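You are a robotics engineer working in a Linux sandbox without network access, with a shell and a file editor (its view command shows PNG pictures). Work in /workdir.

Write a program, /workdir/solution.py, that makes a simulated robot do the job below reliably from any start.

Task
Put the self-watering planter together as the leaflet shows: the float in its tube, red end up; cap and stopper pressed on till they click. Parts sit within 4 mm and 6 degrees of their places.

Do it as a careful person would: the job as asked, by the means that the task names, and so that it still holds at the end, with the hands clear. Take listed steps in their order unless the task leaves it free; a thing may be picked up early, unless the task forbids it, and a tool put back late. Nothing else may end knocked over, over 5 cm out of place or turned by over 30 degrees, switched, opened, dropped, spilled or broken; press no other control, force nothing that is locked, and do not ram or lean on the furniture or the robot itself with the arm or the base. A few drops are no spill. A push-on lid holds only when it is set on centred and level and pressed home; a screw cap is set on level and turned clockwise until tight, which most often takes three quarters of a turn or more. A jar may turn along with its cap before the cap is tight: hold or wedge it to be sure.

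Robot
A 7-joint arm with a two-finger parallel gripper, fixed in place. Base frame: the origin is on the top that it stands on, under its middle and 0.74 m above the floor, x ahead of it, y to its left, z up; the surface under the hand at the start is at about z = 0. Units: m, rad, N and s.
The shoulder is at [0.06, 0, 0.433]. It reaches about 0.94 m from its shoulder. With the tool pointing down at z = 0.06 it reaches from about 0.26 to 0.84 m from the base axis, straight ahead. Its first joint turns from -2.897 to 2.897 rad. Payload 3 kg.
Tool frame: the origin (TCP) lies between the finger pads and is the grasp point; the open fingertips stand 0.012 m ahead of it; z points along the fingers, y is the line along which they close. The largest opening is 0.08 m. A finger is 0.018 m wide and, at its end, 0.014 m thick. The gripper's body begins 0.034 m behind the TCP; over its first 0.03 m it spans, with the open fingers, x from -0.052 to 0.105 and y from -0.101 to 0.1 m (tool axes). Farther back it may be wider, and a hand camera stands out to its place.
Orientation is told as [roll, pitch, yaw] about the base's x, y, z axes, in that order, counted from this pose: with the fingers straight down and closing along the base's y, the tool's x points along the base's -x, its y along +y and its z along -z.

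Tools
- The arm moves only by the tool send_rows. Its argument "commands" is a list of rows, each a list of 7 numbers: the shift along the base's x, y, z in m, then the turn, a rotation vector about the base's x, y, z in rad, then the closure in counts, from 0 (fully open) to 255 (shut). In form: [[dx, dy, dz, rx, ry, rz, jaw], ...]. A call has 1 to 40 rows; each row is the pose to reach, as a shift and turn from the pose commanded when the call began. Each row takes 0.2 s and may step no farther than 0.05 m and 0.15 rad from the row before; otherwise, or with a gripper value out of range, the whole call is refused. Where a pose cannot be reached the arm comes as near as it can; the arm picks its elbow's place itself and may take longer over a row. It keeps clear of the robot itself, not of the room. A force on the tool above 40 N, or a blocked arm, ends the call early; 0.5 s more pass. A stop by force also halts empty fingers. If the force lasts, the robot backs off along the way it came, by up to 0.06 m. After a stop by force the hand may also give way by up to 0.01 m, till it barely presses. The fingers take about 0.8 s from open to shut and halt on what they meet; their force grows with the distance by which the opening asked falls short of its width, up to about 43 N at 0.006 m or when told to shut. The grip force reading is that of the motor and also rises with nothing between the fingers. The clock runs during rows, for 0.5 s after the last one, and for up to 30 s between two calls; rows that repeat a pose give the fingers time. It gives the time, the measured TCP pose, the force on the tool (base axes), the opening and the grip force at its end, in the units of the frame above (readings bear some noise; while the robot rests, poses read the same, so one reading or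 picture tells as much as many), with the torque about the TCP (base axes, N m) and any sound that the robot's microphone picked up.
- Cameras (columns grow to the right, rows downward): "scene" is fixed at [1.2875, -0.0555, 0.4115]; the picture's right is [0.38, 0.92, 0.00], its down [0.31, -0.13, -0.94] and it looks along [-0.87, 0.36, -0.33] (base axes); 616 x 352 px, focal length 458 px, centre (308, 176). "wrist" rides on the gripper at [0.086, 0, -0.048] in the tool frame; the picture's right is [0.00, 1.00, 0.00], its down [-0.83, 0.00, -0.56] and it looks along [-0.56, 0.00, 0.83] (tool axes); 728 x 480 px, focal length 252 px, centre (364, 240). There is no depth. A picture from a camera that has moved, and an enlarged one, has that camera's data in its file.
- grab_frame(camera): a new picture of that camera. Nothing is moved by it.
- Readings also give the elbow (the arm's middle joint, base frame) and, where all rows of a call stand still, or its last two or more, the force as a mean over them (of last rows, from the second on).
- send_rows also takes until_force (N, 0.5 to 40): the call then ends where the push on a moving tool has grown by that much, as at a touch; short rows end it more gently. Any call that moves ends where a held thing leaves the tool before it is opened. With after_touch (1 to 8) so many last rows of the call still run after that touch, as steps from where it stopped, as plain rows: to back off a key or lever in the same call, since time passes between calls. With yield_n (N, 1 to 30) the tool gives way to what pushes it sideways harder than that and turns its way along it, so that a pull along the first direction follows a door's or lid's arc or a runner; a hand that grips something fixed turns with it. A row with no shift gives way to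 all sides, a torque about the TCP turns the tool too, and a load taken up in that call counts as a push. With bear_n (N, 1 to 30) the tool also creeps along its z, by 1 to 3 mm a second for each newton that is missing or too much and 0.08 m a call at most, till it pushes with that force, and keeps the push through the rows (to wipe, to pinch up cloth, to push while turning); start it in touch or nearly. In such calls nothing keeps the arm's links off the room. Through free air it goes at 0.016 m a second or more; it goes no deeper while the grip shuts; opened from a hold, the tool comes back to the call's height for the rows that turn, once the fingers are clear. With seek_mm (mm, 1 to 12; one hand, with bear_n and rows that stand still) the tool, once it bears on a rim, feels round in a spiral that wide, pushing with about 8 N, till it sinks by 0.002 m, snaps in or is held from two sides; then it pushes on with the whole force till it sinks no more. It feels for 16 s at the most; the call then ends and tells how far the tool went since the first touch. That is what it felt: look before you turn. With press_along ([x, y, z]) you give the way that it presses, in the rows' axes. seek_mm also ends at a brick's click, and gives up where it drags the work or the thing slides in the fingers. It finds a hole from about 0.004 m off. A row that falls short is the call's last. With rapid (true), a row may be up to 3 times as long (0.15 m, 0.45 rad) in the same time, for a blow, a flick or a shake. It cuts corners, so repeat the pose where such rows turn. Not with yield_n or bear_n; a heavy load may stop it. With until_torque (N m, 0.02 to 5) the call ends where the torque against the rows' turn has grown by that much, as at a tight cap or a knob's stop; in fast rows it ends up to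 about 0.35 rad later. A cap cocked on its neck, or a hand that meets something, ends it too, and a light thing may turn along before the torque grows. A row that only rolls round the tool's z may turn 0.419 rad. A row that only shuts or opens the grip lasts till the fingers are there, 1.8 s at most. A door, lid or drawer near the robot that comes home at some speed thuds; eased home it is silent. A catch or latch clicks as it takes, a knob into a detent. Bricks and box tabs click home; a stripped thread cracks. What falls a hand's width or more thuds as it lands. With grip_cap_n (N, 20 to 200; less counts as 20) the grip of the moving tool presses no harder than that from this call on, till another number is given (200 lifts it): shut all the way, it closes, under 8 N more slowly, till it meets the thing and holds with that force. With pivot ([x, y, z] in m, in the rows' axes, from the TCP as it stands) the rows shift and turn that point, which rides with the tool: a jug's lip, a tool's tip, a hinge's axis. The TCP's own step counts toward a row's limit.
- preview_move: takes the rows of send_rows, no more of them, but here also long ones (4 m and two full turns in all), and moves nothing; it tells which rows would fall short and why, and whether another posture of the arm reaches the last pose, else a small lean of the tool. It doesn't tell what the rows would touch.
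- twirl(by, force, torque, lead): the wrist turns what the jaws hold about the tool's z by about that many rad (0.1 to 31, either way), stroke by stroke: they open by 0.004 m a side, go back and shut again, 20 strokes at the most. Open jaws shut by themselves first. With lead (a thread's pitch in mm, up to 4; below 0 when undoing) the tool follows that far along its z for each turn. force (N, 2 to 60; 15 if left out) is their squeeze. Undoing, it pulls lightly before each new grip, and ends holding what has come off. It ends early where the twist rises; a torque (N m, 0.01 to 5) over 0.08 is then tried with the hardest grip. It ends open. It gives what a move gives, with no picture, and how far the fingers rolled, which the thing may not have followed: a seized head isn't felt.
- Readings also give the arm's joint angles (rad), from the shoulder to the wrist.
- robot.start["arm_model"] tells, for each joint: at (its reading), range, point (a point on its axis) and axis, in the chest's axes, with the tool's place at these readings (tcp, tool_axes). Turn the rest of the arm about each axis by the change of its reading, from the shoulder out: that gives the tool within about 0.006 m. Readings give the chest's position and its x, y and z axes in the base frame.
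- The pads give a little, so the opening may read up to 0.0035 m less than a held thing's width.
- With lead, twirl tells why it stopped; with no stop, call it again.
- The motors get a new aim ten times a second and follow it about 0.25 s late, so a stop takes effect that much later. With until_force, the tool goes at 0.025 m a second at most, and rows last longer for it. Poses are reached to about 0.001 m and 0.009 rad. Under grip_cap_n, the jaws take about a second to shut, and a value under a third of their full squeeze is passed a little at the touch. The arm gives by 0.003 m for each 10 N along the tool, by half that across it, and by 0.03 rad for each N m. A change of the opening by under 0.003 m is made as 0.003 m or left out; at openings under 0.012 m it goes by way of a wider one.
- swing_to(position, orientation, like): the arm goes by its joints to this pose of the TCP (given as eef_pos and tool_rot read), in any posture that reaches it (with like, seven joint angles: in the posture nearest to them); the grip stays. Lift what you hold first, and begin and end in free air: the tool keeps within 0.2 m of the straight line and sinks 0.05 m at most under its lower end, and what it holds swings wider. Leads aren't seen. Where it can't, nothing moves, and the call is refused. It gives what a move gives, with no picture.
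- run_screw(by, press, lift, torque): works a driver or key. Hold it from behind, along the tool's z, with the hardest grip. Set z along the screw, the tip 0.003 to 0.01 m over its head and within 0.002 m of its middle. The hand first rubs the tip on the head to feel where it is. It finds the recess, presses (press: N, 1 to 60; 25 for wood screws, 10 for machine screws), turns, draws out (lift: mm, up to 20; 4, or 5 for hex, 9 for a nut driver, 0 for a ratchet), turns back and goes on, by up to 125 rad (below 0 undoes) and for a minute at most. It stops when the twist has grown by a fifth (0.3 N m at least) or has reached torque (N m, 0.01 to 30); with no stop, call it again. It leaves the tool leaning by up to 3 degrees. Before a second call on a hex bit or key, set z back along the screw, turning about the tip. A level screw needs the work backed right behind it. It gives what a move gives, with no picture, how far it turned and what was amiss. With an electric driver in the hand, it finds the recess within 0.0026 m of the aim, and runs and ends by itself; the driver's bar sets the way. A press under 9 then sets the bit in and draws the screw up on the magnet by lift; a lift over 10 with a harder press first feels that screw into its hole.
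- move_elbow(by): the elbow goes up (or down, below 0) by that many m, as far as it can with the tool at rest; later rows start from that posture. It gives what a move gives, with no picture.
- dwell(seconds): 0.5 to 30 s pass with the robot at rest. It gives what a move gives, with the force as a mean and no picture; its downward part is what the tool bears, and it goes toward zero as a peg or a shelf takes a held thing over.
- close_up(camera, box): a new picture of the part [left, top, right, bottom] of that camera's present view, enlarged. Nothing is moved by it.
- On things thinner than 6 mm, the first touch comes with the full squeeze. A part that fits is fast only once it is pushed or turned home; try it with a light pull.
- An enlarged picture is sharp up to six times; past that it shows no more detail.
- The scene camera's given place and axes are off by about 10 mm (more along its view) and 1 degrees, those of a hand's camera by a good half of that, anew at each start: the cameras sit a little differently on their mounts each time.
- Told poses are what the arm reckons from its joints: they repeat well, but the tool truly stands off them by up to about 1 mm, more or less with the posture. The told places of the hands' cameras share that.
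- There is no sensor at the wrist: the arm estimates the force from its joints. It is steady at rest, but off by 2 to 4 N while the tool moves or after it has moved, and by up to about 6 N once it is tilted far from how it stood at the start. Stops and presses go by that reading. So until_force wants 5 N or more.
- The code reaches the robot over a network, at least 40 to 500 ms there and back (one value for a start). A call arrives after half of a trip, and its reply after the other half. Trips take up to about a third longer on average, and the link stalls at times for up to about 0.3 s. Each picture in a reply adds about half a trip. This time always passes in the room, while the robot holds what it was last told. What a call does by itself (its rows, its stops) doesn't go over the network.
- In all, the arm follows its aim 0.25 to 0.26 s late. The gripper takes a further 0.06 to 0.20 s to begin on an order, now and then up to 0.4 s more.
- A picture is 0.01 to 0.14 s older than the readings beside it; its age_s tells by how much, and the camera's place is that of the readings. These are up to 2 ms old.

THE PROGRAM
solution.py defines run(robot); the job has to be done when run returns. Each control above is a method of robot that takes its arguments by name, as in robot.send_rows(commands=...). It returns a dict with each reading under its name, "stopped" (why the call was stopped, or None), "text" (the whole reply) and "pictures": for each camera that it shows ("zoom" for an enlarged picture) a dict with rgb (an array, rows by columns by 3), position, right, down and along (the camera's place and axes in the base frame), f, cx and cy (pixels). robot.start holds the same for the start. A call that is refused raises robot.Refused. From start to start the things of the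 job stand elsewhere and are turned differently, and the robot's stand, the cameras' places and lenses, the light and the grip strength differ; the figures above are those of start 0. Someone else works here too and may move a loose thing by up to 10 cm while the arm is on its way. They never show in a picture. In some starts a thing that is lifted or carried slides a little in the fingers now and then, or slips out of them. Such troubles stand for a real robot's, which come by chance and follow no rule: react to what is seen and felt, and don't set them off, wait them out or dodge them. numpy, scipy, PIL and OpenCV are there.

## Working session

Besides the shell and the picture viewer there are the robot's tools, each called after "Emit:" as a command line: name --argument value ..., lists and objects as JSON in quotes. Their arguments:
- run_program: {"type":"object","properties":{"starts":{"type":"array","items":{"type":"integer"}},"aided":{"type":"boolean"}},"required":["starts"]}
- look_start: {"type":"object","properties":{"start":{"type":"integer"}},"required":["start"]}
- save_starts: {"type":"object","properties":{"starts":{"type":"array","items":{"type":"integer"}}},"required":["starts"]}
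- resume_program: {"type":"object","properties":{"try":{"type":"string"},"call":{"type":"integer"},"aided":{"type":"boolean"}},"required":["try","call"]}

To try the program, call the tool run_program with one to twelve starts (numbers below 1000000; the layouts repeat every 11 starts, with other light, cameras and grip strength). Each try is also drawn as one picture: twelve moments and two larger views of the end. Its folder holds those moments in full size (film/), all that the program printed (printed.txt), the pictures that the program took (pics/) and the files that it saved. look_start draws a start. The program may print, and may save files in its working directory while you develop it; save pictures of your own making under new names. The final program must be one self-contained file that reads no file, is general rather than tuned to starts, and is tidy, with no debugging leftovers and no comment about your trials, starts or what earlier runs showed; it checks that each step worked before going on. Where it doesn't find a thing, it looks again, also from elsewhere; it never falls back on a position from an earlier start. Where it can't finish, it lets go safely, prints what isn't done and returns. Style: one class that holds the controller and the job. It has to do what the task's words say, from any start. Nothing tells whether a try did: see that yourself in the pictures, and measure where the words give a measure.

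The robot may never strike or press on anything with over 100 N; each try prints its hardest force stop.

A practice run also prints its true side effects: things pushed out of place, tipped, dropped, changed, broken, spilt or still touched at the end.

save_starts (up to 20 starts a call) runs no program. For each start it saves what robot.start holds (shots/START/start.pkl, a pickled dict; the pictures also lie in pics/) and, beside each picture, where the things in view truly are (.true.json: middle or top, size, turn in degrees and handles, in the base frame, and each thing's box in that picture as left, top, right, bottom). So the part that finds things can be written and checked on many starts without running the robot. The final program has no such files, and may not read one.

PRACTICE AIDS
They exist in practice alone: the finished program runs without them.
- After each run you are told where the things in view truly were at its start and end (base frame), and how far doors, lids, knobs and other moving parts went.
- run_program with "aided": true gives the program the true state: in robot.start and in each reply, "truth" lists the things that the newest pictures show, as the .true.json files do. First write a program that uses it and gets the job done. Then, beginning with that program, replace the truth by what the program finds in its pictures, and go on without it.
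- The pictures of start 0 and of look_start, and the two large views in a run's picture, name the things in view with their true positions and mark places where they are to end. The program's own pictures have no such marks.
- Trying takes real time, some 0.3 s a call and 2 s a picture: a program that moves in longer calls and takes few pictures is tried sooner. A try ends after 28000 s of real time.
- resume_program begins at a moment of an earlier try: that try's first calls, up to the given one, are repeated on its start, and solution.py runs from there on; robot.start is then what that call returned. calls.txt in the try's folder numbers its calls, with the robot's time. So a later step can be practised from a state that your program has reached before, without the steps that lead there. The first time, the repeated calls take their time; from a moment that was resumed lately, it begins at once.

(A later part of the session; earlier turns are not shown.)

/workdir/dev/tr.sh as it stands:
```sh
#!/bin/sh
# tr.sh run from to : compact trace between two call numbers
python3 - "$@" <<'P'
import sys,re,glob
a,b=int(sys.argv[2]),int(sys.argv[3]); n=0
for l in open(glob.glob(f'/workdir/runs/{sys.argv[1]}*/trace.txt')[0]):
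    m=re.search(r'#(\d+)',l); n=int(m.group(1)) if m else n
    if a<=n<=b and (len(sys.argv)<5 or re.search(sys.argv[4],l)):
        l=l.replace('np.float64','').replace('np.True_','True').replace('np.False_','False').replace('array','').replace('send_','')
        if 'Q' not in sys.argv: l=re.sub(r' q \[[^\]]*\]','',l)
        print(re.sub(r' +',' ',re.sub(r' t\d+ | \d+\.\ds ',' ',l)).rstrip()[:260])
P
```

```bash
cd /workdir; sed -n 420,800p src/d_job.py
```

```text
        def worth(shift):
            room = np.quantile(around.query((skin + shift)[:, :2])[0], 0.8)
            return min(room, 0.09) - 0.1 * norm(shift) - max(0, norm((skin.mean(0) + shift - SHOULDER)[:2]) - 0.62)

        for angle in np.arctan2(item.place[1, 2], item.place[0, 2]) + np.arange(12) * np.pi / 6:
            way = turn(angle * UP)[:, 0]
            shift = max(itertools.takewhile(free, np.outer(np.arange(0, 0.13, 0.01), way)), key=worth, default=0 * way)
            if norm(shift) > 0.015:
                yield worth(shift) - worth(0 * way), norm(shift), way

    def plan_shove(self, item):
        """A way to get a lying thing into the open with the shut fingers; or None.

        They push it, best along its axis. Where they can't get behind it, they press on it and roll it out.
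        """
        kind, place, bodies, strokes = item.part, item.place, self.bodies(0), []
        everything, others = (self.obstacles(without, place[:3, 3]) for without in ([], [item]))
        for gain, length, way in self.ways_into_open(item):
            axial = abs(way @ place[:3, 2])
            strokes.append((gain * (1 + axial ** 4), (length + 0.006) * way, 0,
                            functools.partial(shoving, kind, place, way, self.ground(apply(place, kind.middle)))))
            strokes += [(gain * (0.6 - 0.3 * axial + back), 0.04 * way, 0.007,
                         functools.partial(rolling, kind, place, way, back)) for back in (0.007, 0.002)]
        for _, shift, sink, start in sorted(strokes, key=lambda stroke: -stroke[0]):
            options = []
            for angles in itertools.product(np.arange(24) * np.pi / 12, (0, 0.3, -0.3, 0.6), (0, 0.3, -0.3)):
                pose = pose_of(tool_frame(start(angles)))
                path = [pose, shifted(pose, -sink * UP), shifted(pose, shift - sink * UP)]
                if max(map(self.strain, path[1:])) < 1:
                    room, back = self.approaches(pose, bodies, everything)
                    if room > 0.001 and all(clearance(step, bodies, others) > 0.001 for step in spread(path, 0.02, 1)):
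                        cost = self.strain(pose) + abs(pose[4:]).sum() + 0.005 / room + among(pose, self.fumbles)
                        options.append((cost, path, back))
            for _, (pose, *path), back in sorted(options, key=lambda option: option[0])[:10]:
                room, out = self.approaches(path[-1], bodies, others)
                route = room > 0.001 and self.route_to(shifted(pose, 0.055 * back), [pose, path[-1]])
                if route:
                    path = spread([pose, *path], 0.004, 1)
                    trail = [frame((step - pose)[:3] * [1, 1, 0] * (0.4 if sink else 0.9)) @ place
                             for step in (pose, *path)]
                    return SimpleNamespace(pose=pose, hover=route[-1], route=route, lift=path, way=out, opening=0,
                                           target=None, spot=kind.middle, trail=trail)
        return None

    def plans(self, item, target):
        """Holds for a thing: to take it to its seat, if one is given, or to where it can be taken better.

        A fallen thing is first stood up on the table, unless it is one that topples there.
        """
        holds, asides = self.holds(item), [] if item.carrier else self.free_seats(item)
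        stand_up = tilt(item.place) > 0.5 and item.part is not STOPPER and item.takes < 4
        early = sum(stand_up and tilt(aside.rest) < 0.1 for aside in asides)
        yield from (self.plan(item, aside, holds) for aside in asides[:early])
        direct = target and self.plan(item, target, holds)
        cramped = item is self.deck and item.place[2, 3] < 0.003 and not (direct and direct.cost < 7)
        yield from map(self.plan_tow, (GAUGE_HOLE, *BASKET_HOLES) if cramped else ())
        yield direct
        yield from (self.plan(item, aside, holds) for aside in asides[early:])

    def hindrances(self, item):
        """The loose things that are in the way of a thing's grips, first those that bar the most."""
        loose = [other for other in self.things if other.part.stances and not other.carrier and not other.missing]
        fixed = self.obstacles(loose, item.place[:3, 3])
        holds = [(hold.pose, self.bodies(hold.span + 0.009))
                 for hold in grips(item.part, item.place, self.ground(apply(item.place, item.part.middle)))]
        holds = [hold for hold in holds if self.strain(hold[0]) < 1 and self.approaches(*hold, fixed)[0] > 0.001]
        near = [other for other in loose if other is not item and norm((other.place - item.place)[:3, 3]) < 0.2]
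        counts = [sum(self.approaches(*hold, skin)[0] < 0.002 for hold in holds)
                  for skin in (balls(apply(other.place, other.part.skin), 0.0) for other in near)]
        return [near[index] for index in np.argsort(counts)[::-1] if counts[index]]

    def free_seats(self, item):
        """Places on the bare table before the row to put a thing down: more upright if it can be, else as it lay."""
        around = cKDTree(self.obstacles([item])[:, :2])
        middle = local(self.row, self.trough.place[:3, 3])[0]
        points = [apply(self.row, [middle + along, -0.19, 0]) for along in np.arange(-0.3, 0.5, 0.025)]
        points = sorted((point for point in points if around.query(point[:2])[0] > 0.085),
                        key=lambda point: abs(norm((point - SHOULDER)[:2]) - 0.47))
        points = points[:1] + [point for point in points if norm(point - points[0]) > 0.07][:1]
        rests = [np.eye(4)]
        if tilt(item.place) > 2.3:
            rests = [on_side(item.part, side) for side in (1, -1)] + [laid(item.part, angle) for angle in (1.9, -1.9)]
        if tilt(item.place) > 0.3:
            rests.append(grounded(item.part, canonical(item.part, item.place)[:3, :3]))
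        return [seat(item.part, None, point, 0.01, (0, 0.009), rest=rest) for rest in rests for point in points]

    # ------------------------------------------------------------ looking

    def look(self, around=None):
        """A picture of the wrist camera, enlarged to the given points if there are any."""
        tool = tool_frame(self.pose)
        if around is None:
            picture = self.robot.grab_frame(camera='wrist')['pictures']['wrist']
        else:
            whole = self.robot.start['pictures']['wrist']
            size = np.array(whole['rgb'].shape[1::-1])
            lens = SimpleNamespace(eye=tool @ self.camera @ self.mount, f=whole['f'], centre=size / 2)
            pixels = project(lens, around)
            low, high = np.clip(pixels.min(0) - 25, 0, size - 120), np.clip(pixels.max(0) + 25, 120, size)
            picture = self.robot.close_up(camera='wrist', box=[int(edge) for edge in (*low, *high)])['pictures']['zoom']
        view = make_view(picture, self.gains, self.mount)
        view.tool = tool
        covers = [(tool, finger_boxes(self.reading['finger_gap'])), (np.eye(4), [MOUNTING_PLATE, POLE])]
        return screened(view, covers + [(self.board.place, [RACK])] * (not self.board.missing))

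    def hover_over(self, point, range_, yaw=None, lean=0.4):
        """Brings the camera to look at a point from about that far; that lean of the hand looks straight down."""
        self.unwind()
        sight = self.camera[:3, :3] @ np.array([0, -0.2, 0.98])
        obstacles, options = self.obstacles(), []
        bodies = self.bodies(0.08, self.held and (self.held.part, self.grasp))
        for angles in itertools.product(np.arange(24) * np.pi / 12, (0.4, 0.2, 0.0, -0.2, -0.4, 0.6)):
            tool = tool_frame(np.array([0, 0, 0, *angles, 0]))
            tool[:3, 3] = point[:3] - apply(tool, self.camera[:3, 3] + range_ * sight)
            tool[2, 3] = max(tool[2, 3], self.lowest)
            pose = pose_of(tool)
            if self.strain(pose) < 0.8 and clearance(pose, bodies, obstacles, 0.04) > 0.03:
                turning = 0.25 * abs(pose[3] - self.pose[3]) if yaw is None else abs(wrap(pose[3] - yaw))
                options.append((2 * abs(pose[4] - lean) + self.strain(pose) + turning, pose))
        routes = (self.route_to(pose) for _, pose in sorted(options, key=lambda option: option[0])[:12])
        route = next(filter(None, routes), None)
        return route is not None and self.follow(route)

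    def candidates(self, view, item, rests, near, radius):
        """(support, place) of what resembles a thing in a view and is no other thing, the best first."""
        others = [other.place[:3, 3] for other in self.things
                  if other is not item and other.part is item.part and not other.missing]
        ground = self.ground if item.part.size[0] < 0.1 else lambda point: 0.0
        return [(quality, place) for quality, place in detect(view, item.part, rests, near, radius, ground)
                if all(norm(other - place[:3, 3]) > 0.025 for other in others)]

    def adopt(self, view, item, near, radius):
        """Searches a view for a standing thing that isn't where it was, or hasn't been seen yet."""
        kind = item.part
        for quality, place in self.candidates(view, item, standing(kind), near, radius)[:1]:
            if quality > kind.sure:
                item.place = settled(view, kind, place, self.ground(place[:3, 3]) if kind.size[0] < 0.1 else 0.0)
                item.missing = False
                return True
        return False

    def confirm(self, view, item, slack=0.0):
        """The place near its last one, or slack farther, at which a view shows a loose thing; or None."""
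        give = (0.005, 0.005, 0, 0, 0, 0.1 if item.part.symmetry or tilt(item.place) > 0.5 else 0)
        shifts = np.vstack([np.zeros(3), ring(slack, 0, count=6 * bool(slack))])
        fits = [align([view], item.part, frame(shift) @ item.place, give) for shift in shifts]
        quality = np.array([support(view, item.part, fit) for fit in fits])
        best = np.argmax(quality - 0.05 * shifts.any(1))
        return fits[best] if quality[best] > 0.6 * item.part.sure else None

    def refresh(self, view, wanted):
        """Measures the wanted thing, and follows the other loose things that were moved; False where it isn't shown."""
        shown = False
        self.follow_board(view)
        for item in self.things:
            if item.carrier or item is self.held or item.part in (TROUGH, BOARD):
                continue
            if item.place is None:
                self.adopt(view, item, view.eye[:3, 3], 0.25)
            elif norm(item.place[:3, 3] - view.eye[:3, 3]) < 0.45 and outline(view, item.part, item.place).share > 0.4:
                place = None if item.missing else self.confirm(view, item, 0.005 * (item is wanted))
                if place is not None and item is wanted:
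                    item.place, shown = place, True
                elif place is None and (item.missing or contrast(view, item.part, item.place)[0] < 0.1):
                    adopted = item.part is not TUBE and self.adopt(view, item, item.place[:3, 3], 0.13)
                    shown |= adopted and item is wanted
        return shown

    def follow_board(self, view):
        """Takes note where a view shows that the board was moved, with the tube that stands in its rack."""
        before = self.board.place
        if (self.board.missing or norm(before[:3, 3] - view.eye[:3, 3]) > 0.45
                or outline(view, BOARD, before).share < 0.5 or contrast(view, BOARD, before)[0] > 0.55):
            return
        for quality, place in detect(view, BOARD, standing(BOARD), before[:3, 3], 0.13)[:1]:
            place = align([view], BOARD, settled(view, BOARD, place, 0), (0.005, 0.005, 0, 0, 0, 0.03))
            if quality > BOARD.sure and contrast(view, BOARD, place)[0] > contrast(view, BOARD, before)[0] + 0.25:
                self.board.place = turned_like(place, before)
                if norm(self.tube.place[:3, 3] - apply(before, TUBE_SOCKET)) < 0.005:
                    self.tube.place = self.board.place @ frame(TUBE_SOCKET)

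    def stations(self):
        """Points of the table to look at: along the line of work that the scene camera shows, then all in reach."""
        picture = self.robot.grab_frame(camera='scene')['pictures']['scene']
        view = make_view(picture, colour_cast(picture['rgb']), np.eye(4))
        troughs = detect(view, TROUGH, standing(TROUGH), SHOULDER, 0.8)
        trough = troughs[0][1] if troughs else upright(*self.pose[:2], 0, azimuth(self.pose) + np.pi / 2)
        boards = [found for side in (-0.3, 0.3)
                  for found in detect(view, BOARD, standing(BOARD), apply(trough, [side, 0, 0]), 0.12)]
        quality, board = max(boards, key=lambda found: found[0], default=(0, None))
        self.set_row(board if quality > BOARD.sure else trough, 0.02)
        along = self.row[:3, 0] * np.sign(self.row[:3, 0] @ (trough[:3, 3] - SHOULDER))
        yield from (trough[:3, 3] * [1, 1, 0] + side * along for side in (0, -0.3, 0.3))
        grid = [SHOULDER * [1, 1, 0] + turn(angle * UP)[:, 0] * radius
                for angle in np.arange(-2.2, 2.3, 0.55) for radius in (0.38, 0.65)]
        yield from sorted(grid, key=lambda point: norm(point - trough[:3, 3]))[:9]

    def set_row(self, place, margin=0.0):
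        place = upright(*place[:2, 3], 0, heading(place) + np.pi * (local(place, SHOULDER)[1] > 0))
        self.row = place @ frame((0, -margin, 0))

    def survey(self):
        """Finds all things and what stands around them, and calibrates the camera on the way."""
        self.grip(0.08)
        pairs, views, sides = [], [], [1.6, 3.1]
        for count, point in enumerate(self.stations(), 1):
            self.lowest = 0.3
            if self.hover_over(point, 0.42):
                first = self.look()
                aside = [shifted(self.pose, side * tool_frame(self.pose)[:3, 1]) for side in (0.04, -0.04)]
                self.follow([min(aside, key=lambda pose: self.strain(pose) + local(self.row, pose[:3])[1])])
                pairs.append((first, self.look()))
                views += pairs[-1]
                self.study(views, first)
            self.lowest = 0.0
            if count < 3:
                continue
            self.clutter = self.unexplained(pairs)
            for yaw in list(sides) if count == 3 or not self.board.missing else ():
                point = point if self.board.missing else self.board.place[:3, 3]
                if self.hover_over(point, 0.3, azimuth(point) + yaw):
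                    if not self.board.missing:
                        sides.remove(yaw)
                    views.append(self.look())
                    self.study(views, views[-1])
                    self.clutter = self.unexplained(pairs)
            if not any(item.missing for item in self.things):
                return

    def study(self, views, view):
        """Looks for the things still missing in a new view, and fits the camera's mount to all that is known."""
        for item in self.things:
            if item.missing and item.part not in (BOARD, TUBE):
                self.adopt(view, item, view.eye[:3, 3], 0.35)
        self.forget_strays()
        if (self.board.missing and not self.float.missing
                and self.adopt(view, self.board, self.float.place[:3, 3], 0.15)):
            self.board.place = min((self.board.place @ upright(0, 0, 0, flip) for flip in (0, np.pi)),
                                   key=lambda place: norm(apply(place, RACK[0]) - self.float.place[:3, 3]))
        if not self.board.missing:
            self.set_row(self.board.place)
            if self.tube.missing:
                self.tube.place = self.board.place @ frame(TUBE_SOCKET)
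                self.tube.missing = self.confirm(view, self.tube) is None
        known = [(item, [other for other in views if norm(other.eye[:3, 3] - item.place[:3, 3]) < 0.55] or [view])
                 for item in self.things if not (item.missing or item.carrier or item is self.deck.carrier)]
        for item, near in known:
            if item.part not in (TROUGH, BOARD, DECK):
                level = self.ground(item.place[:3, 3])
                item.place = settled(near[-1], item.part, item.place, min(level, 0.009))
        sightings = [entry for entry in known if entry[0].part in (DECK, STOPPER, CAP, BASKET) or len(known) < 5]
        if sightings and not self.deck.carrier:
            self.mount = calibrate(sightings, self.mount)
        for other in views:
            other.eye = other.told @ self.mount
        for item, near in known:
            give = (0.01, 0.01, 0, 0, 0, 0.05 * bool(item.part.symmetry))
            item.place = align(near, item.part, item.place, give, 0.008)

    def forget_strays(self):
        """The small parts come together on one board: a find far from the others is a picture on the leaflet."""
        finds = [item for item in self.things
                 if item.part not in (TROUGH, BOARD, DECK) and not (item.missing or item.carrier)]
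        if len(finds) > 2:
            middle = np.median([item.place[:3, 3] for item in finds], 0)
            for item in finds:
                if norm(item.place[:3, 3] - middle) > 0.35:
                    item.place, item.missing = None, True

    def unexplained(self, pairs):
        """The raised points in pairs of views that belong to no known thing, each with a column down to the table."""
        points = np.vstack([np.zeros((0, 3))] + [raised_points(*pair) for pair in pairs])
        known = [apply(item.place, item.part.skin) for item in self.things if not item.missing]
        points = points[cKDTree(np.vstack([ROBOT_SKIN, *known])[:, :2]).query(points[:, :2])[0] > 0.04]
        columns = [points[points[:, 2] > drop] - drop * UP for drop in np.arange(0, 0.4, 0.025)]
        return np.unique(np.round(np.vstack(columns) / 0.012), axis=0) * 0.012

    def find(self, item):
        """Looks for a loose thing, however it lies: from above its last place, then from round about."""
        if item.place is None:
            self.survey()
            return not item.missing
        kind, last = item.part, apply(item.place, item.part.middle) * [1, 1, 0]
        former = [item.place] * int(apply(item.place, kind.skin)[:, 2].min() < self.ground(last) + 0.005)
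        former += [item.origin] * (item.origin is not None)
        item.missing, self.lowest, finds, tried = True, 0.16, [], []
        self.grip(0.08)
        for point in self.search_points(last, [place[:3, 3] * [1, 1, 0] for place in former]):
            if not self.hover_over(point, 0.3):
                continue
            view = self.look_for(item)
            hints = self.hints(view, item, point, 0.2)
            for place in former:
                place = align([view], kind, place, (0.003, 0.003, 0, 0, 0, 0.1 * bool(kind.symmetry)), 0.005)
                near = norm(place[:2, 3] - point[:2]) < 0.05
                hints += [(max(support(view, kind, place), 0.5 * kind.sure * near), place, apply(place, kind.middle))]
            hints = [hint for hint in hints if all(norm(hint[2] - spot) > 0.02 for spot in tried)]
            quality, _, point = max(hints, key=lambda hint: hint[0], default=(0, None, None))
            if quality > 0.4 * kind.sure:
                sides = self.side_views(item, point)
                hints += [hint for side in sides for hint in self.hints(side, item, point, 0.03)]
                places = [turned_like(place, item.place) if kind.holes else place for quality, place, middle in hints
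                          if quality > 0.4 * kind.sure and norm(middle - point) < 0.05]
                finds.append(locate([view, *sides], kind, places, self.ground))
                tried.append(point)
                if finds[-1][0] > 0.85 * kind.sure:
                    break
        quality, place = max(finds, key=lambda find: find[0], default=(0, None))
        if quality > 0.6 * kind.sure:
            item.place, item.missing = place, False
        self.lowest = 0.0
        return not item.missing

    def hints(self, view, item, near, radius):
        """(support, place, middle) of all in a view that resembles a thing, standing or fallen."""
        return [(quality, place, apply(place, item.part.middle)) for rests in (standing(item.part), *fallen(item.part))
                for quality, place in self.candidates(view, item, rests, near, radius)]

    def search_points(self, last, likely):
        """Points of the table to search: round a thing's last place, the likely ones, then all along the row."""
        shifts = ((0, 0), (0, -0.16), (0.16, 0), (-0.16, 0), (0, 0.1))
        points = [last + self.row[:3, :2] @ shift for shift in shifts] + likely
        grid = [apply(self.row, [along, across, 0]) * [1, 1, 0]
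                for along in np.arange(-0.9, 1, 0.2) for across in (-0.5, -0.32, -0.14, 0.1)]
        return points + sorted((point for point in grid if 0.25 < norm((point - SHOULDER)[:2]) < 0.8
                                and norm(points - point).min() > 0.1), key=lambda point: norm(point - last))[:14]

    def look_for(self, item, around=None):
        """A picture in which no other thing passes for this one."""
        others = [(other.part.seated if other.carrier else other.part, other.place) for other in self.things
                  if other is not item and not other.missing]
        return blinded(self.look(around), {colour for _, colour in item.part.solids} & COLOURS.keys(), others)

    def side_views(self, item, point):
        """Two near pictures of a point, from different sides."""
        around = point + CUBE * (0.035 + item.part.bounds[0, 1].max()) * [1, 1, 0.3]
        yaws = sorted(azimuth(point) + np.array([-0.2, 1.8]), key=lambda yaw: abs(yaw - self.pose[3]))
        return [self.look_for(item, around) for yaw in yaws if self.hover_over(point, 0.22, yaw, 0.0)]

    def find_planter(self):
        """Measures the trough from above, by its deck once that is in; it looks farther where it was moved."""
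        base = self.deck if self.deck.carrier else self.trough
        looks = base.part.seated
        for range_, yaw in ((0.25, None), (0.34, heading(base.place)), (0.3, heading(base.place) + np.pi)):
            lean = max(self.pose[4], 0) if self.held else 0.4
            if not self.hover_over(np.r_[base.place[:2, 3], 0.07], range_, yaw, lean):
                continue
            view = self.uncovered(self.look())
            place = align([view], looks, base.place, (0.005, 0.005, 0, 0, 0, 0.03))
            found = [(support(view, looks, place), place)]
            if found[0][0] < 0.7:
                level = base.place[2, 3]
                found += [(quality, settled(view, looks, place, level)) for quality, place in
                          detect(view, looks, standing(looks), base.place[:3, 3], 0.14, lambda point: level)]
            quality, place = max(found, key=lambda entry: entry[0])
            if quality > 0.5:
                place = turned_like(place, base.place)
                if (base is self.trough and not self.held
                        and self.hover_over(place[:3, 3] + 0.07 * UP, 0.25, self.pose[3] + np.pi)):
                    place = align([view, self.look()], looks, place, (0.005, 0.005, 0, 0, 0, 0.03))
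                if not self.held or norm(place[:3, 3] - base.place[:3, 3]) > 0.008:
                    self.shift_assembly(self.trough, place @ np.linalg.inv(base.place) @ self.trough.place)
                return True
        return False

    def uncovered(self, view):
        """The view, knowing what the load and the things built into the deck hide of it."""
        covers = [(item.place, item.part.bounds) for item in self.things if item.carrier and item is not self.deck]
        return screened(view, covers + ([(self.load_place(), self.held.part.bounds)] if self.held else []))

    def shift_assembly(self, base, place):
        """Puts a thing at a new place, along with all that is built into it."""
        change = place @ np.linalg.inv(base.place)
        for item in self.things:
            if item.carrier is base:
                self.shift_assembly(item, change @ item.place)
        base.place = place

    def sight_planter(self, view):
        """False where a view tells that the planter was moved; once the deck is in, its place is refined as well."""
```

```bash
cd /workdir; sed -n 800,1178p src/d_job.py
```

```text
        """False where a view tells that the planter was moved; once the deck is in, its place is refined as well."""
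        view, trough = self.uncovered(view), self.trough.place
        if not self.deck.carrier:
            share, fit = outline(view, TROUGH, trough).share, align([view], TROUGH, trough, (0.002, 0.002, 0, 0, 0, 0))
            return share < 0.15 or contrast(view, TROUGH, trough)[0] > 0.12 or support(view, TROUGH, fit) > 0.5 * share
        place = align([view], DECK.seated, self.deck.place, (0.004, 0.004, 0, 0, 0, 0.02))
        line = outline(view, DECK.seated, place)
        seen = len(line.points) > 20 and support(view, DECK.seated, place) > 0.35 * min(1, line.share / 0.6)
        if seen and self.pose[4] > -0.55:
            self.shift_assembly(self.deck, place)
        return seen or support(view, TROUGH, align([view], TROUGH, trough, (0.002, 0.002, 0, 0, 0, 0.01))) > 0.4

    def sight_load(self, view):
        """Measures how the held thing lies: it may slide and swing between the pads, and turn about its own axis.

        Seen end on, the float's head hides how it swings.
        """
        kind, tool, place = self.held.part, tool_frame(self.pose), self.load_place()
        forward = np.cross(tool[:3, 1], place[:3, 2])
        pivot = frame(tool[:3, 3], np.stack([forward, np.cross(place[:3, 2], forward), place[:3, 2]], 1))
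        swings = (0,) if kind is FLOAT and abs(unit((tool - view.eye)[:3, 3]) @ place[:3, 2]) > 0.94 else (0, -0.2, 0.2)
        give = (0.001, 0.0004, 0.002, 0, 0.03 * any(swings), 0.03 * bool(kind.symmetry))
        starts = [(0, place, 0.003), (0.08, place, 0.012)] + [
            (0.1, nudged(place, pivot, np.array([0, 0, -slide, 0, swing, 0])), 0.006)
            for slide, swing in itertools.product((0, 0.008, 0.016), swings)]
        best = -1
        for doubt, start, reach in starts:
            if best < 0.85 - doubt:
                fit = align([view], kind, start, give, reach, pivot)
                quality = support(view, kind, fit) - doubt
                if quality > best:
                    best, self.grasp = quality, np.linalg.inv(tool) @ fit

    # ------------------------------------------------------------ handling

    def pick(self, item, plans):
        """Takes a thing, or drags it, by the first hold that plans gives for it; returns that hold, or None."""
        doubted = None
        for _ in range(7):
            if item.missing and not self.find(item):
                return None
            self.unwind()
            hold, planned = next(filter(None, plans(item)), None), item.place
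            if hold is None:
                if self.unwind(0.4):
                    continue
                return None
            self.grip(hold.opening)
            if not self.follow(hold.route):
                continue
            found_twice = doubted is not None and norm(doubted[:3, 3] - planned[:3, 3]) < 0.005
            if not self.refresh(self.look(), item) and not found_twice:
                item.missing, doubted = True, planned
                continue
            change = motion(item.part, planned, item.place)
            if hold.target is None:
                change = frame(apply(item.place, hold.spot) - apply(planned, hold.spot))
            hover, pose, *lift = (pose_of(change @ tool_frame(step), step[3])
                                  for step in (hold.hover, hold.pose, *hold.lift))
            room = self.approaches(pose, self.bodies(hold.opening), self.obstacles(near=pose))[0]
            if norm((pose - hold.pose) * POSE_SCALE) > 0.012 or room < 0.0005 or not self.follow([hover]):
                continue
            if self.descend(pose):
                if hold.target is None:
                    self.drag(item, lift, hold)
                    return hold
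                if (found_twice or self.between_fingers(item)) and self.close_on(item, hold, pose):
                    self.move(lift, 0.012)
                    return hold
            item.missing, doubted = True, planned
            self.fumbles.append(pose)
            self.let_go(hold.opening, hold.way)
        return None

    def drag(self, item, path, hold):
        """Takes a lying thing along with the fingertips, which are in or behind it, for as long as it gives way."""
        poses, index = np.array([self.pose, *path]), 0
        while index < len(path):
            self.move(path[index:], 0.005, until_force=10)
            before, index = index, np.argmin(norm((poses - self.pose) * POSE_SCALE))
            if index < before + 2:
                break
        shift = (self.pose - [hold.pose, *hold.lift][index])[:3] * [1, 1, 0]
        item.place, item.missing = frame(shift) @ hold.trail[index], True
        self.fumbles.append(hold.pose)
        self.let_go(hold.opening, hold.way)

    def descend(self, pose):
        self.creep(pose, 0.004, 7)
        return norm((self.pose - pose) * POSE_SCALE) < 0.004

    def between_fingers(self, item):
        view = self.look()
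        place = align([view], item.part, item.place, (0.002, 0.002, 0, 0, 0, 0.02 * bool(item.part.symmetry)), 0.003)
        return norm(place[:3, 3] - item.place[:3, 3]) < 0.004 and (
            contrast(view, item.part, place)[0] > 0.08 or support(view, item.part, place) > 0.3)

    def close_on(self, item, hold, pose):
        """Shuts the fingers on a thing, near the pose of a hold; False where they didn't get it.

        They are not told to shut all the way on a seedling: should its plug slip, they would jam under the leaves.
        """
        self.grip(hold.width - 0.014 if item.part is SEEDLING else 0)
        if abs(self.reading['finger_gap'] + 0.0015 - hold.width) > 0.005:
            return False
        self.held, self.width, item.takes = item, hold.width, item.takes + 1
        self.grasp = frame(local(tool_frame(self.pose), pose[:3]) * [1, 0, 1]) @ hold.grasp
        item.place = item.origin = tool_frame(pose) @ hold.grasp
        return True

    def nudge(self, handle, change, moved):
        """Grips a seated thing from above and changes the hand's pose a little; False where there is no room for it.

        moved are the things that go along, first the one that carries the others.
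        """
        obstacles, options = self.obstacles(moved, handle.place[:3, 3]), []
        for hold in self.holds(handle):
            poses = spread([hold.pose, hold.pose + change], 0.02, 0.1)
            room = min(clearance(pose, self.bodies(hold.opening if pose is poses[-1] else hold.width), obstacles, 0.012)
                       for pose in poses)
            if abs(hold.pose[4:]).max() < 0.3 and room > 0.001 and self.strain(poses[-1]) < 1:
                options.append((hold.cost + 0.012 / room, hold, poses[-1]))
        for _, hold, end in sorted(options, key=lambda option: option[0])[:8]:
            route = self.route_to(hold.hover, [hold.pose, end])
            if route:
                self.grip(hold.opening)
                if self.follow(route) and self.descend(hold.pose) and self.close_on(handle, hold, hold.pose):
                    self.creep(end, 0.005, 15)
                    *shift, _, angle = (self.pose - hold.pose)[:4]
                    self.shift_assembly(moved[0], frame((*shift, 0)) @ moved[0].place @ upright(0, 0, 0, angle))
                self.let_go(hold.opening, hold.way)
                return True
        return False

    def draw_planter_from(self, item):
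        """Draws the planter by its neck a little way from a thing that lies close by; False where that is no help."""
        planter = [self.trough] + [other for other in self.things if other.carrier]
        skin, others = balls(apply(item.place, item.part.skin), 0.0), self.obstacles(planter)

        def gap(shift, obstacles=skin):
            return distance(frame(shift) @ self.trough.place, TROUGH.bounds, obstacles, 0.1)

        if self.trough.origin is None:
            self.trough.origin = self.trough.place
        shifts = [shift for shift in ring(0.044, 0, count=12) + (self.trough.origin - self.trough.place)[:3, 3]
                  if gap(shift, others) > min(gap(0 * UP, others), 0.01) and gap(shift) > gap(0 * UP) + 0.02]
        if not self.deck.carrier or gap(0 * UP) > 0.03 or not shifts:
            return False
        handle = self.stopper if self.stopper.carrier else self.deck
        return self.nudge(handle, np.r_[max(shifts, key=gap), 0, 0, 0], planter) and self.find_planter()

    def insert(self, target):
        """Lowers the held thing into its seat and lets go of it there; False where it is still in the hand or lost."""
        item, carrier, sought, rounds = self.held, target.carrier, False, [7, len(FEELING_SPOTS)]
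        for _ in range(6):
            release = self.bring_over(target)
            if not self.held or not rounds:
                return False
            if release is None:
                continue
            around = [apply(self.load_place(), corners(item.part.bounds))]
            around += [apply(self.trough.place, corners(TROUGH.bounds))] if carrier else []
            view = self.look(np.vstack(around))
            self.sight_load(view)
            if carrier and not self.sight_planter(view) and not sought:
                sought = True
                self.find_planter()
                continue
            places = [seat_place(target, release.spin + flip) for flip in (0, item.part.symmetry)]
            place = max(places, key=lambda option: np.trace(option @ np.linalg.inv(self.load_place())))
            home = pose_of(place @ np.linalg.inv(self.grasp), self.pose[3])
            if norm((home - release.pose)[3:]) > 0.15:
                continue
            if self.lower(target, home, release.drop, FEELING_SPOTS[:rounds.pop(0) if carrier else 1]):
                item.place = frame((self.pose - home)[:3] * [1, 1, 0]) @ place
                self.let_go(release.opening, release.way)
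                return True
            if self.held:
                self.move([np.r_[self.pose[:2], max(self.pose[2], release.hover[2]), self.pose[3:]]], 0.01)
        return False

    def bring_over(self, target):
        """Carries the held thing to just over its seat; returns the release that it is ready for."""
        releases = self.releases(self.held, self.grasp, self.width, target, self.pose[3])[:8] if self.held else []
        for release in releases:
            route = (self.route_to(release.hover, [release.pose], self.low_way(release.hover))
                     or self.route_to(release.hover, [release.pose]))
            if route:
                return release if self.follow(route) else None
        return None

    def lower(self, target, home, drop, spots):
        """Feels for the seat at spots round the aim; True once the load is home, or as near as it is to be let go."""
        self.clicked = False
        for spot in spots:
            aim = shifted(home, spot)
            above = shifted(aim, (target.depth + 0.004) * UP)
            level = max(self.pose[2], above[2])
            way = [np.r_[self.pose[:2], level, self.pose[3:]], np.r_[above[:2], level, above[3:]], above]
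            if not self.move(way, 0.01, until_force=15):
                return False
            self.creep(shifted(aim, (drop or -0.003) * UP), 0.0025, 6)
            short = self.pose[2] - home[2] - drop
            if not self.held or short < (0.003 if target.carrier and not target.clicks else 0.005):
                if self.held and target.clicks:
                    self.press(home[2])
                return bool(self.held)
        return False

    def press(self, level):
        """Pushes down ever harder, from about that level, till something clicks; then takes the force off."""
        load = self.held
        for force in (12, 20, 30):
            if self.held is load and not self.clicked:
                aim = np.r_[self.pose[:2], level - 0.002 - 0.0004 * force, self.pose[3:]]
                self.move([aim], 0.001, until_force=force)
                if self.reading['wrist_force'][2] > 5:
                    self.send([shifted(self.pose, 0.0003 * self.reading['wrist_force'][2] * UP)])

    def press_home(self, item):
        """Presses on a part that hasn't clicked in the grip with the shut fingertips; False where it stays too high."""
        top = apply(item.place, item.part.bounds[0].sum(0) * UP) + finger_boxes(0)[0, :, 2].sum() * UP
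        for spin in np.arange(8) * np.pi / 4:
            pose = pose_of(tool_frame(np.r_[top, self.pose[3] + spin, 0, 0]))
            route = not self.clicked and self.route_to(shifted(pose, 0.03 * UP), [pose])
            if route and self.follow(route):
                self.grip(0)
                self.creep(shifted(pose, -0.003 * UP), 0.0025, 6)
                self.press(self.pose[2])
                proud = self.pose[2] - pose[2]
                self.move([route[-1]], 0.012)
                if proud > 0.005 and not self.clicked:
                    item.place = frame(proud * UP) @ item.place
                    return False
                break
        if not self.clicked:
            print(f'Not sure: the {item.part.name} sits in its place, but was not heard to click.')
        return True

    def let_go(self, opening, way):
        self.held = None
        self.grip(opening)
        self.move([shifted(self.pose, way * back) for back in (0.02, 0.065)], 0.012)

    def put_aside(self):
        """Frees the hand: on the bare table if it can, else by lowering its load till it touches."""
        item = self.held
        for target in self.free_seats(item) if item else ():
            if self.held and self.insert(target):
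                item.missing = True
        if self.held:
            self.creep(np.r_[self.pose[:2], 0.02, self.pose[3:]], 0.005, 6)
        if self.held:
            item.place, item.missing = self.load_place(), True
            self.let_go(self.width + 0.018, UP)

    def inspect(self, item, target):
        """Whether a thing is in its seat, as seen from where the hand is, or else from above.

        A view from the side doesn't tell how a seedling is turned.
        """
        looks, place = item.part.seated, seat_place(target)
        for attempt in range(int(item.part is SEEDLING and self.pose[4] < -0.3), 3):
            if attempt and not self.hover_over(apply(place, item.part.bounds[0].sum(0) * UP), 0.17,
                                               self.pose[3] + np.pi / 2 * (attempt - 1), 0.4 / attempt):
                continue
            view = self.look()
            spins = np.arange(12) * np.pi / 12 if item.part is SEEDLING else [0]
            start = max((item.place @ upright(0, 0, 0, spin) for spin in spins),
                        key=lambda spun: contrast(view, looks, spun)[0])
            fit = align([view], looks, start, (0.002, 0.002, 0.0005, 0, 0, 0.1 * bool(looks.symmetry)), 0.003)
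            if support(view, looks, fit) > 0.35 and norm(fit[:3, 3] - place[:3, 3]) < 0.005:
                item.place = right_way([view], looks, fit) if looks.symmetry else item.place
                return item is not self.deck or abs(askew(item.place, target)) < 1
        if self.find(item) and norm(item.place[:3, 3] - place[:3, 3]) > 0.005:
            return False
        item.place, item.missing = place, False
        return True

    def make_room(self, item):
        """Moves what keeps the hand from a thing, or else pushes the thing into the open; False if it can't."""
        if item.missing:
            return False
        if self.draw_planter_from(item):
            return True
        for other in self.hindrances(item):
            if self.pick(other, lambda it: self.plans(it, None)):
                self.put_aside()
                self.find(other)
                return True
        stuck = item.place[:3, 3]
        return bool(self.pick(item, lambda it: [self.plan_shove(it)] if norm(it.place[:3, 3] - stuck) < 0.02 else []))

    def build_in(self, target):
        """One step of the leaflet: returns the thing that sits in the seat after it, or None."""
        loose = [other for other in self.things if other.part is target.part and not other.carrier]
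        item, failed, misses, self.berth = None, [], 0, WIDE_BERTH
        for _ in range(24):
            item = item or min(loose, key=lambda it: (failed.count(it), it.missing or norm(it.place[:2, 3])))
            hold = self.pick(item, lambda it: self.plans(it, target))
            if hold is None:
                failed.append(item)
                if failed.count(item) == 1:
                    if not item.missing and self.hover_over(item.place[:3, 3], 0.3):
                        item.missing = not self.refresh(self.look(), item)
                elif not self.make_room(item) and all(failed.count(other) > 1 for other in loose):
                    if self.berth == NARROW_BERTH or item.missing:
                        break
                    self.berth = NARROW_BERTH
                item = None
                continue
            if self.held and self.insert(hold.target):
                item.missing = hold.target is not target
                if not item.missing and self.inspect(item, target) and self.finish(item, target):
                    item.carrier = target.carrier
                    return item
            misses += bool(self.held)
            self.put_aside()
            if misses == 4:
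                break
            if hold.target is target:
                self.find_planter()
        return None

    def finish(self, item, target):
        """Gives a seated part its click, or a seedling the turn that the leaflet shows; False where it isn't seated."""
        for _ in range(3 * (item.part is SEEDLING)):
            angle = -askew(item.place, target)
            if abs(angle) < 0.07 or not self.nudge(item, np.array([0, 0, 0, angle, 0, 0]), [item]):
                break
            if not self.inspect(item, target):
                return False
        return not target.clicks or self.press_home(item)

    def assemble(self):
        """Takes the steps of the leaflet in their order, as far as they work; returns those done and those left."""
        steps = [seat(DECK, self.trough, (0, 0, 0.058), 0.012),
                 seat(STOPPER, self.deck, (0, 0, 0.015), 0.009, clicks=True),
                 seat(TUBE, self.deck, (GAUGE_HOLE, 0, -0.0485), 0.0535),
                 seat(FLOAT, self.tube, (0, 0, 0.004), 0.1, (0.027, 0.045)),
                 seat(CAP, self.tube, (0, 0, 0.094), 0.01, clicks=True),
                 *(seat(BASKET, self.deck, (x, 0, -0.03), 0.035, (0, 0.003)) for x in BASKET_HOLES)]
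        done = []
        while steps:
            item = self.build_in(steps[0])
            if item is None:
                break
            done.append((item, steps.pop(0)))
            if item.part is BASKET:
                item.place = self.deck.place @ frame(local(self.deck.place, item.place[:3, 3]))
                steps.append(seat(SEEDLING, item, (0, 0, 0.004), 0.042, (0, 0.0045)))
        return done, steps

    def check_over(self, done):
        """A last look at the seedlings, which a touch may have turned; tells what isn't as the leaflet shows."""
        for item, target in done:
            if item.part is SEEDLING:
                self.hover_over(item.place[:3, 3] + 0.07 * UP, 0.22)
                if not (self.inspect(item, target) and self.finish(item, target)):
                    print('Not done: a seedling is no longer in its basket.')
                elif abs(askew(item.place, target)) > 0.1:
                    print('Not done: a seedling is in its basket, but is turned askew.')

    def run(self):
        self.survey()
        if self.trough.missing or not self.find_planter():
            print('Not done: the trough was not found, so nothing is assembled.')
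            return
        if not self.board.missing and local(self.trough.place, self.board.place[:3, 3])[0] < 0:
            self.trough.place = self.trough.place @ upright(0, 0, 0, np.pi)
        done, left = self.assemble()
        self.check_over(done)
        for step in left[:1]:
            print(f'Not done: the {step.part.name} is not in its place, nor is what follows it in the leaflet.')
        self.hover_over(self.trough.place[:3, 3], 0.36)


def run(robot):
    PlanterAssembler(robot).run()
```

```bash
cd /workdir; cat dev/t40.py; cd dev; for r in 073_start253 073_start254 073_start255 073_start256 073_start257 073_start258 073_start259 073_start260 073_start261 073_start262 073_start263; do echo $r; python3 t40.py $r; done 2>&1 | head -150
```

```text
from lib import *
for run in sys.argv[1:]:
  for d in sorted(glob.glob(f'/workdir/runs/{run}*')):
    L=pickle.load(open(d+'/log.pkl','rb')); T=L[-1]['truth']
    if run==sys.argv[1] and d.endswith('25'): print(T[0])
    tr=[t for t in T if t['name']=='planter trough'][0]; P=upright(*tr['centre'][:2],0,np.radians(tr['yaw'])); s=d[-8:]
    for t in T:
        k=NAMES.get(t['name'])
        if k in (DECK,STOPPER,TUBE,FLOAT,CAP,BASKET,SEEDLING):
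            c=local(P,t['centre']); x={'tube':.108,'float':.108,'cap':.108,'deck':0,'stopper':0}.get(k.name,.056*np.sign(c[0]))
            s+=' %s %.1f'%(k.name[:3],norm(c[:2]-[x,0])*1e3)+('/%s'%t['tilt'] if t['tilt'] else '')
    print(s)
073_start253
start253 dec 1.0 tub 1.1 flo 2.4 bas 1.0 see 1.0 bas 1.4 see 1.0 sto 1.0 cap 1.1
073_start254
start254 dec 1.0 tub 2.3 flo 2.3 bas 1.0 see 1.0 bas 0.0 see 1.0 sto 1.0 cap 2.3
073_start255
start255 dec 1.0 tub 1.1 flo 0.4 bas 1.1 see 1.1 bas 1.1 see 0.9 sto 1.0 cap 1.1
073_start256
start256 dec 1.0 tub 1.3 flo 0.6 bas 1.1 see 2.1 bas 1.3 see 0.9 sto 1.0 cap 1.3
073_start257
start257 dec 1.4 tub 2.1 flo 1.9 bas 2.6 see 4.8 bas 2.0 see 1.0 sto 1.4 cap 2.1
073_start258
start258 dec 1.4 tub 2.2 flo 3.2 bas 2.1 see 1.1 bas 1.9 see 1.9 sto 1.4 cap 2.2
073_start259
start259 dec 1.4 tub 2.4 flo 2.4 bas 1.1 see 2.1 bas 1.6 see 2.0 sto 1.4 cap 2.4
073_start260
start260 dec 1.4 tub 0.4 flo 0.8 bas 0.8 see 1.5 bas 2.1 see 2.6 sto 1.4 cap 0.4
073_start261
start261 dec 1.0 tub 1.7 flo 1.8 bas 1.6 see 1.4 bas 0.5 see 1.5 sto 1.0 cap 1.7
073_start262
start262 dec 1.4 tub 1.4 flo 1.9 bas 0.6 see 2.0 bas 0.5 see 1.0 sto 1.4 cap 1.4
073_start263
start263 dec 1.0 tub 1.5 flo 1.5 bas 1.1 see 2.1 bas 1.2 see 0.8 sto 1.0 cap 1.5
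```

```bash
cd /workdir; cat dev/trace.py; cat dev/k.sh; cat dev/s.sh; cat dev/off.py
```

```text
# ---- development only
import pickle, time, os
_LOG=[]; _T={'truth':[]}
_N={'planter trough':'trough','planter deck':'deck','filler stopper':'stopper','gauge tube':'tube','gauge float':'float','gauge cap':'cap','net basket':'basket','seedling plug':'seedling','seedling board':'board'}
np.set_printoptions(precision=3,suppress=True,linewidth=200)
_F=open('trace.txt','w')
def _p(*a): print(*a,file=_F,flush=True)
def _err(item,place=None):
    place=item.place if place is None else place
    if place is None: return 'None'
    c=apply(place,item.part.middle if item.part is not BOARD else [0,0,.018]); L=[t for t in _T['truth'] if _N.get(t['name'])==item.part.name]
    if not L: return '%s@%s'%(item.part.name,c)
    t=min(L,key=lambda t:norm(c-t['centre']))
    return '%s@%s err%s'%(item.part.name,c,((c-t['centre'])*1e3).round(1))+(' dyaw%.1f'%np.degrees(wrap(heading(place)-np.radians(t['yaw']),item.part.symmetry)) if item.part.symmetry else '')+' tilt%.1f/%s'%(np.degrees(tilt(place)),t['tilt'])
class _Proxy:
    def __init__(s,r): s._r=r; s.start=r.start; s.Refused=r.Refused; s.n=0
    def __getattr__(s,name):
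        def f(**k):
            s.n+=1
            A=_T.get('A'); D=_T.get('drop')
            if name=='send_rows' and D and A.held and _T.get('carry') and A.held.part.name in D and D[A.held.part.name]:
                rows=[list(x) for x in k['commands']]; f=D[A.held.part.name].pop(0)
                if f>=0:
                    i=min(len(rows)-1,int(f if f>=1 else f*len(rows))); j=255*(1-(A.width+0.012)/0.08)
                    rows=rows[:i+1]+[x[:6]+[j] for x in (rows[i+1:]+[rows[-1]]*5)[:4]]
                    s._r.send_rows(commands=rows[-40:] if len(rows)<=40 else rows[:40]); k=dict(commands=[[0]*6+[A.jaw]]); _p('DROP',A.held.part.name,i)
            try: r=getattr(s._r,name)(**k)
            except s._r.Refused as e: _p('   #%d REFUSED'%s.n,name,str(e)[:200]); raise
            if r.get('truth') and r.get('pictures'): _T['truth']=r['truth']
            A=_T.get('A')
            if name=='preview_move':
                if r.get('would fall short'): _p('   #%d preview %d rows:'%(s.n,len(k['commands'])),str(r['would fall short'])[:130])
            elif name in('grab_frame','close_up'):
                _LOG.append(dict(tag='c%d'%s.n,pics={k:dict(p,rgb=cv2.imencode('.jpg',p['rgb'],[1,97])[1].tobytes()) for k,p in r['pictures'].items()},gains=A.gains,pos=A.reading['eef_pos'],rot=A.reading['tool_rot'],gap=A.reading['finger_gap'],truth=_T['truth'],mount=A.mount,grasp=A.grasp,held=A.held and A.held.part.name,places=[(t.part.name,t.place) for t in A.things]))
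            else:
                _p('   #%d t%.0f %s'%(s.n,r['time'],name[:5]),np.array(r['eef_pos']),np.array(r['tool_rot'][::-1]).round(2),'gap',r['finger_gap'],'G%.0f'%r['grip_force'],'F',r['wrist_force'],'q',np.array(r['joint angles']).round(1),k.get('until_force',''),r.get('heard') or '',(r['stopped'] or '').replace('the force on the tool changed by as much as was asked','touch').split(';')[0][11:120],(r['text'][:300] if 'seek_mm' in k else ''))
            return r
        return f
def _wrap(name,show):
    f=getattr(PlanterAssembler,name)
    def g(self,*a,**k):
        t0=time.process_time(); r=f(self,*a,**k)
        _p(name,'#%d'%self.robot.n,'%.1fs'%(time.process_time()-t0),show(self,r,*a)); return r
    setattr(PlanterAssembler,name,g)
_wrap('study',lambda s,r,*a:(s.mount[:3,3]*1e3).round(1).tolist()+[t.part.name for t in s.things if t.missing])
_wrap('survey',lambda s,r:'\n   '+'\n   '.join(_err(t) for t in s.things))
_wrap('plan',lambda s,r,i,t,h:(i.part.name,r and (r.pose,round(r.opening,3),r.way,round(r.cost,2))))
_wrap('plan_tow',lambda s,r,h:r and (r.pose,len(r.lift),r.lift[-1],r.spot))
_wrap('drag',lambda s,r,i,*a:_err(i))
_wrap('plan_shove',lambda s,r,h:r and (r.pose,r.lift[-1]-r.pose))
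_wrap('refresh',lambda s,r,v,i:(r,_err(i)))
_wrap('find',lambda s,r,i:(r,_err(i)))
_wrap('pick',lambda s,r,i,t:(bool(r),i.part.name,'drag' if r and not r.target else 'aside' if r and not r.target.carrier else ''))
_wrap('find_planter',lambda s,r:(r,_err(s.trough)))
_wrap('between_fingers',lambda s,r,i:(r,_err(i)))
_wrap('sight_load',lambda s,r,v:(_err(s.held,tool_frame(s.pose)@s.grasp),round(support(v,s.held.part,tool_frame(s.pose)@s.grasp),2)))
_wrap('sight_planter',lambda s,r,v:(r,_err(s.deck if s.deck.carrier else s.trough)))
_wrap('insert',lambda s,r,t:(r,t.part.name))
_wrap('lower',lambda s,r,t,h,d,sp:(r,t.part.name,((s.pose-h)[:3]*1e3).round(1),round(d*1e3),h[3:].round(2)))
_wrap('inspect',lambda s,r,i,t:(r,_err(i),(local(t.carrier.place@t.offset,i.place[:3,3])*1e3).round(1)))
for _n in globals().get('_MORE',()): _wrap(_n,lambda s,r,*a:str(r)[:60])
_send=PlanterAssembler.send
def _send2(s,poses,**o):
    r=_send(s,poses,**o)
    if not s.reading['stopped']: _p('      off',((s.pose-poses[-1])*1e3).round(1).tolist())
    return r
PlanterAssembler.send=_send2
_bring=PlanterAssembler.bring_over
def _bring2(s,t):
    _T['carry']=bool(t.carrier)
    try: return _bring(s,t)
    finally: _T['carry']=False
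PlanterAssembler.bring_over=_bring2
_locate=locate
def locate(views,looks,hints,ground):
    r=_locate(views,looks,hints,ground); _p('locate',len(views),len(hints),round(r[0],2),apply(r[1],looks.middle),round(np.degrees(tilt(r[1])))); return r
_wrap('low_way',lambda s,r,g:np.array(r)[:,:4].round(2).tolist() if r else r)
_wrap('nudge',lambda s,r,i,c,m:(r,c,_err(m[0])))
_wrap('press_home',lambda s,r,i:(r,s.clicked))
_press=PlanterAssembler.press
PlanterAssembler.press=lambda s,l: None if s.held and _T['drop'].get('nopress') else _press(s,l)
_PARTS={p.name:p for p in (TROUGH,BOARD,DECK,STOPPER,TUBE,FLOAT,CAP,BASKET,SEEDLING)}
_build=PlanterAssembler.build_in; _T['done']=[]; _T['skip']=[]
def _build2(s,target):
    if _T['skip']:
        i=_T['skip'].pop(0); _T['done'].append(i)
        if i<0: r=thing(-1,target.part); r.place=seat_place(target); return r
        return s.things[i]
    ids=[id(t) for t in s.things]
    st={k:v for k,v in vars(s).items() if k not in('robot','things','trough','deck','stopper','cap','float','board','tube','held')}
    pickle.dump(dict(st=st,things=[(t.place,t.carrier and ids.index(id(t.carrier)),t.missing) for t in s.things],done=_T['done'],pics=_T['pics']),open('state_%d.pkl'%s.robot.n,'wb'))
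    _p('STEP #%d'%s.robot.n,target.part.name)
    r=_build(s,target) if target.carrier.carrier or target.carrier is s.trough else None
    if not r and _T['drop'] and target.part is not DECK:
        print('FAIL',target.part.name); r=thing(-1,target.part); r.place=seat_place(target); _T['done'].append(-1); return r
    if r: _T['done'].append(ids.index(id(r)))
    return r
PlanterAssembler.build_in=_build2
def run(robot):
    P=_Proxy(robot); S=None
    rng=np.random.default_rng(int(robot.start['pictures']['wrist']['rgb'].sum()) if 'pictures' in robot.start and robot.start['pictures'] else 0)
    R=lambda:float(rng.integers(1,5)) if rng.random()<0.7 else float(rng.uniform(0.2,0.9))
    _T['drop']=eval(open('/workdir/dev/drops.txt').read(),dict(R=R))
    if robot.start['time']>1:
        path=open('/workdir/dev/resume.txt').read().strip(); S=pickle.load(open(path,'rb')); P.n=int(path.split('_')[-1][:-4])
        P.start=dict(robot.start,pictures=S['pics'])
    _T['pics']={'wrist':P.start['pictures']['wrist']}
    A=_T['A']=PlanterAssembler(P)
    if S:
        vars(A).update(S['st']); _T['skip']=list(S['done'])
        for t,(p,c,m) in zip(A.things,S["things"]): t.place,t.carrier,t.missing=p,None if c is None else A.things[c],m
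        A.berth=WIDE_BERTH; A.fumbles=getattr(A,'fumbles',[]); A.survey=lambda:vars(A).pop('survey'); A.find_planter=lambda:bool(vars(A).pop('find_planter'))
    if S and os.path.exists('/workdir/dev/exp.py'): A.run=lambda:exec(open('/workdir/dev/exp.py').read(),dict(globals(),A=A))
    try: A.run()
    finally: pickle.dump(_LOG,open('log.pkl','wb'))
#!/bin/sh
# key lines of a run between two regexes
grep -v "      off" runs/$1*/trace.txt | grep -v "^plan #.*None" | grep -v "^   #" | grep -v "^low_way\|^locate\|^between_f.*True\|^sight_planter.*True" | sed 's/np.float64//g; s/array//g; s/  */ /g' | sed -n "/$2/,/${3:-ZZZ}/p" | cut -c1-${W:-170} | head -${N:-60}
#!/bin/sh
for r in "$@"; do for d in /workdir/runs/$r*; do n=$(basename $d); echo "== $n"; /workdir/dev/tr.sh $n 0 9999 "^(STEP|DROP|locate|twist|lower|find |find_pl.*False|put|pick.*(aside|False)|between.*False|sight_pl.*False|inspect.*(seedl|False)|plan.*None)|block|limit|left the|REFUS" | sed -E "s/@\[[^]]*\]//; s/tilt0.0\/0//; s/^STEP (#[0-9]+) (.*)/\n\1\2:/; s/^lower #[0-9]+ \((True|False), '[a-z]+', \((\[[^]]*\])\).*/\1\2/; s/^ *(#[0-9]+) .*left the tool.*/\1 LEFT/; s/^(inspect.*), \(\[.*/\1/" | tr -d "'(),"| cut -c1-140 | tr '\n' ' ' | sed -E 's/ +/ /g; s/True//g; s/ #[0-9]+ ([a-z]+) None/ NONE/g; s/(plan NONE )+/noplan /g; s/ locate [0-9] [0-9]+/ L/g'; echo; cat $d/printed.txt; done; done
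import sys; sys.path.insert(0,'/workdir/dev')
from lib import *
class Fake:
    class Refused(Exception): pass
    def preview_move(s,**k): return {}
def state(run,n):
    S=pickle.load(open(glob.glob(f'/workdir/runs/{run}*/state_{n}.pkl')[0],'rb'))
    R=Fake(); R.start=dict(S['st']['reading'],pictures=S['pics']); A=PlanterAssembler(R); vars(A).update(S['st'])
    for t,(p,c,m) in zip(A.things,S['things']): t.place,t.carrier,t.missing=p,None if c is None else A.things[c],m
    return A
```

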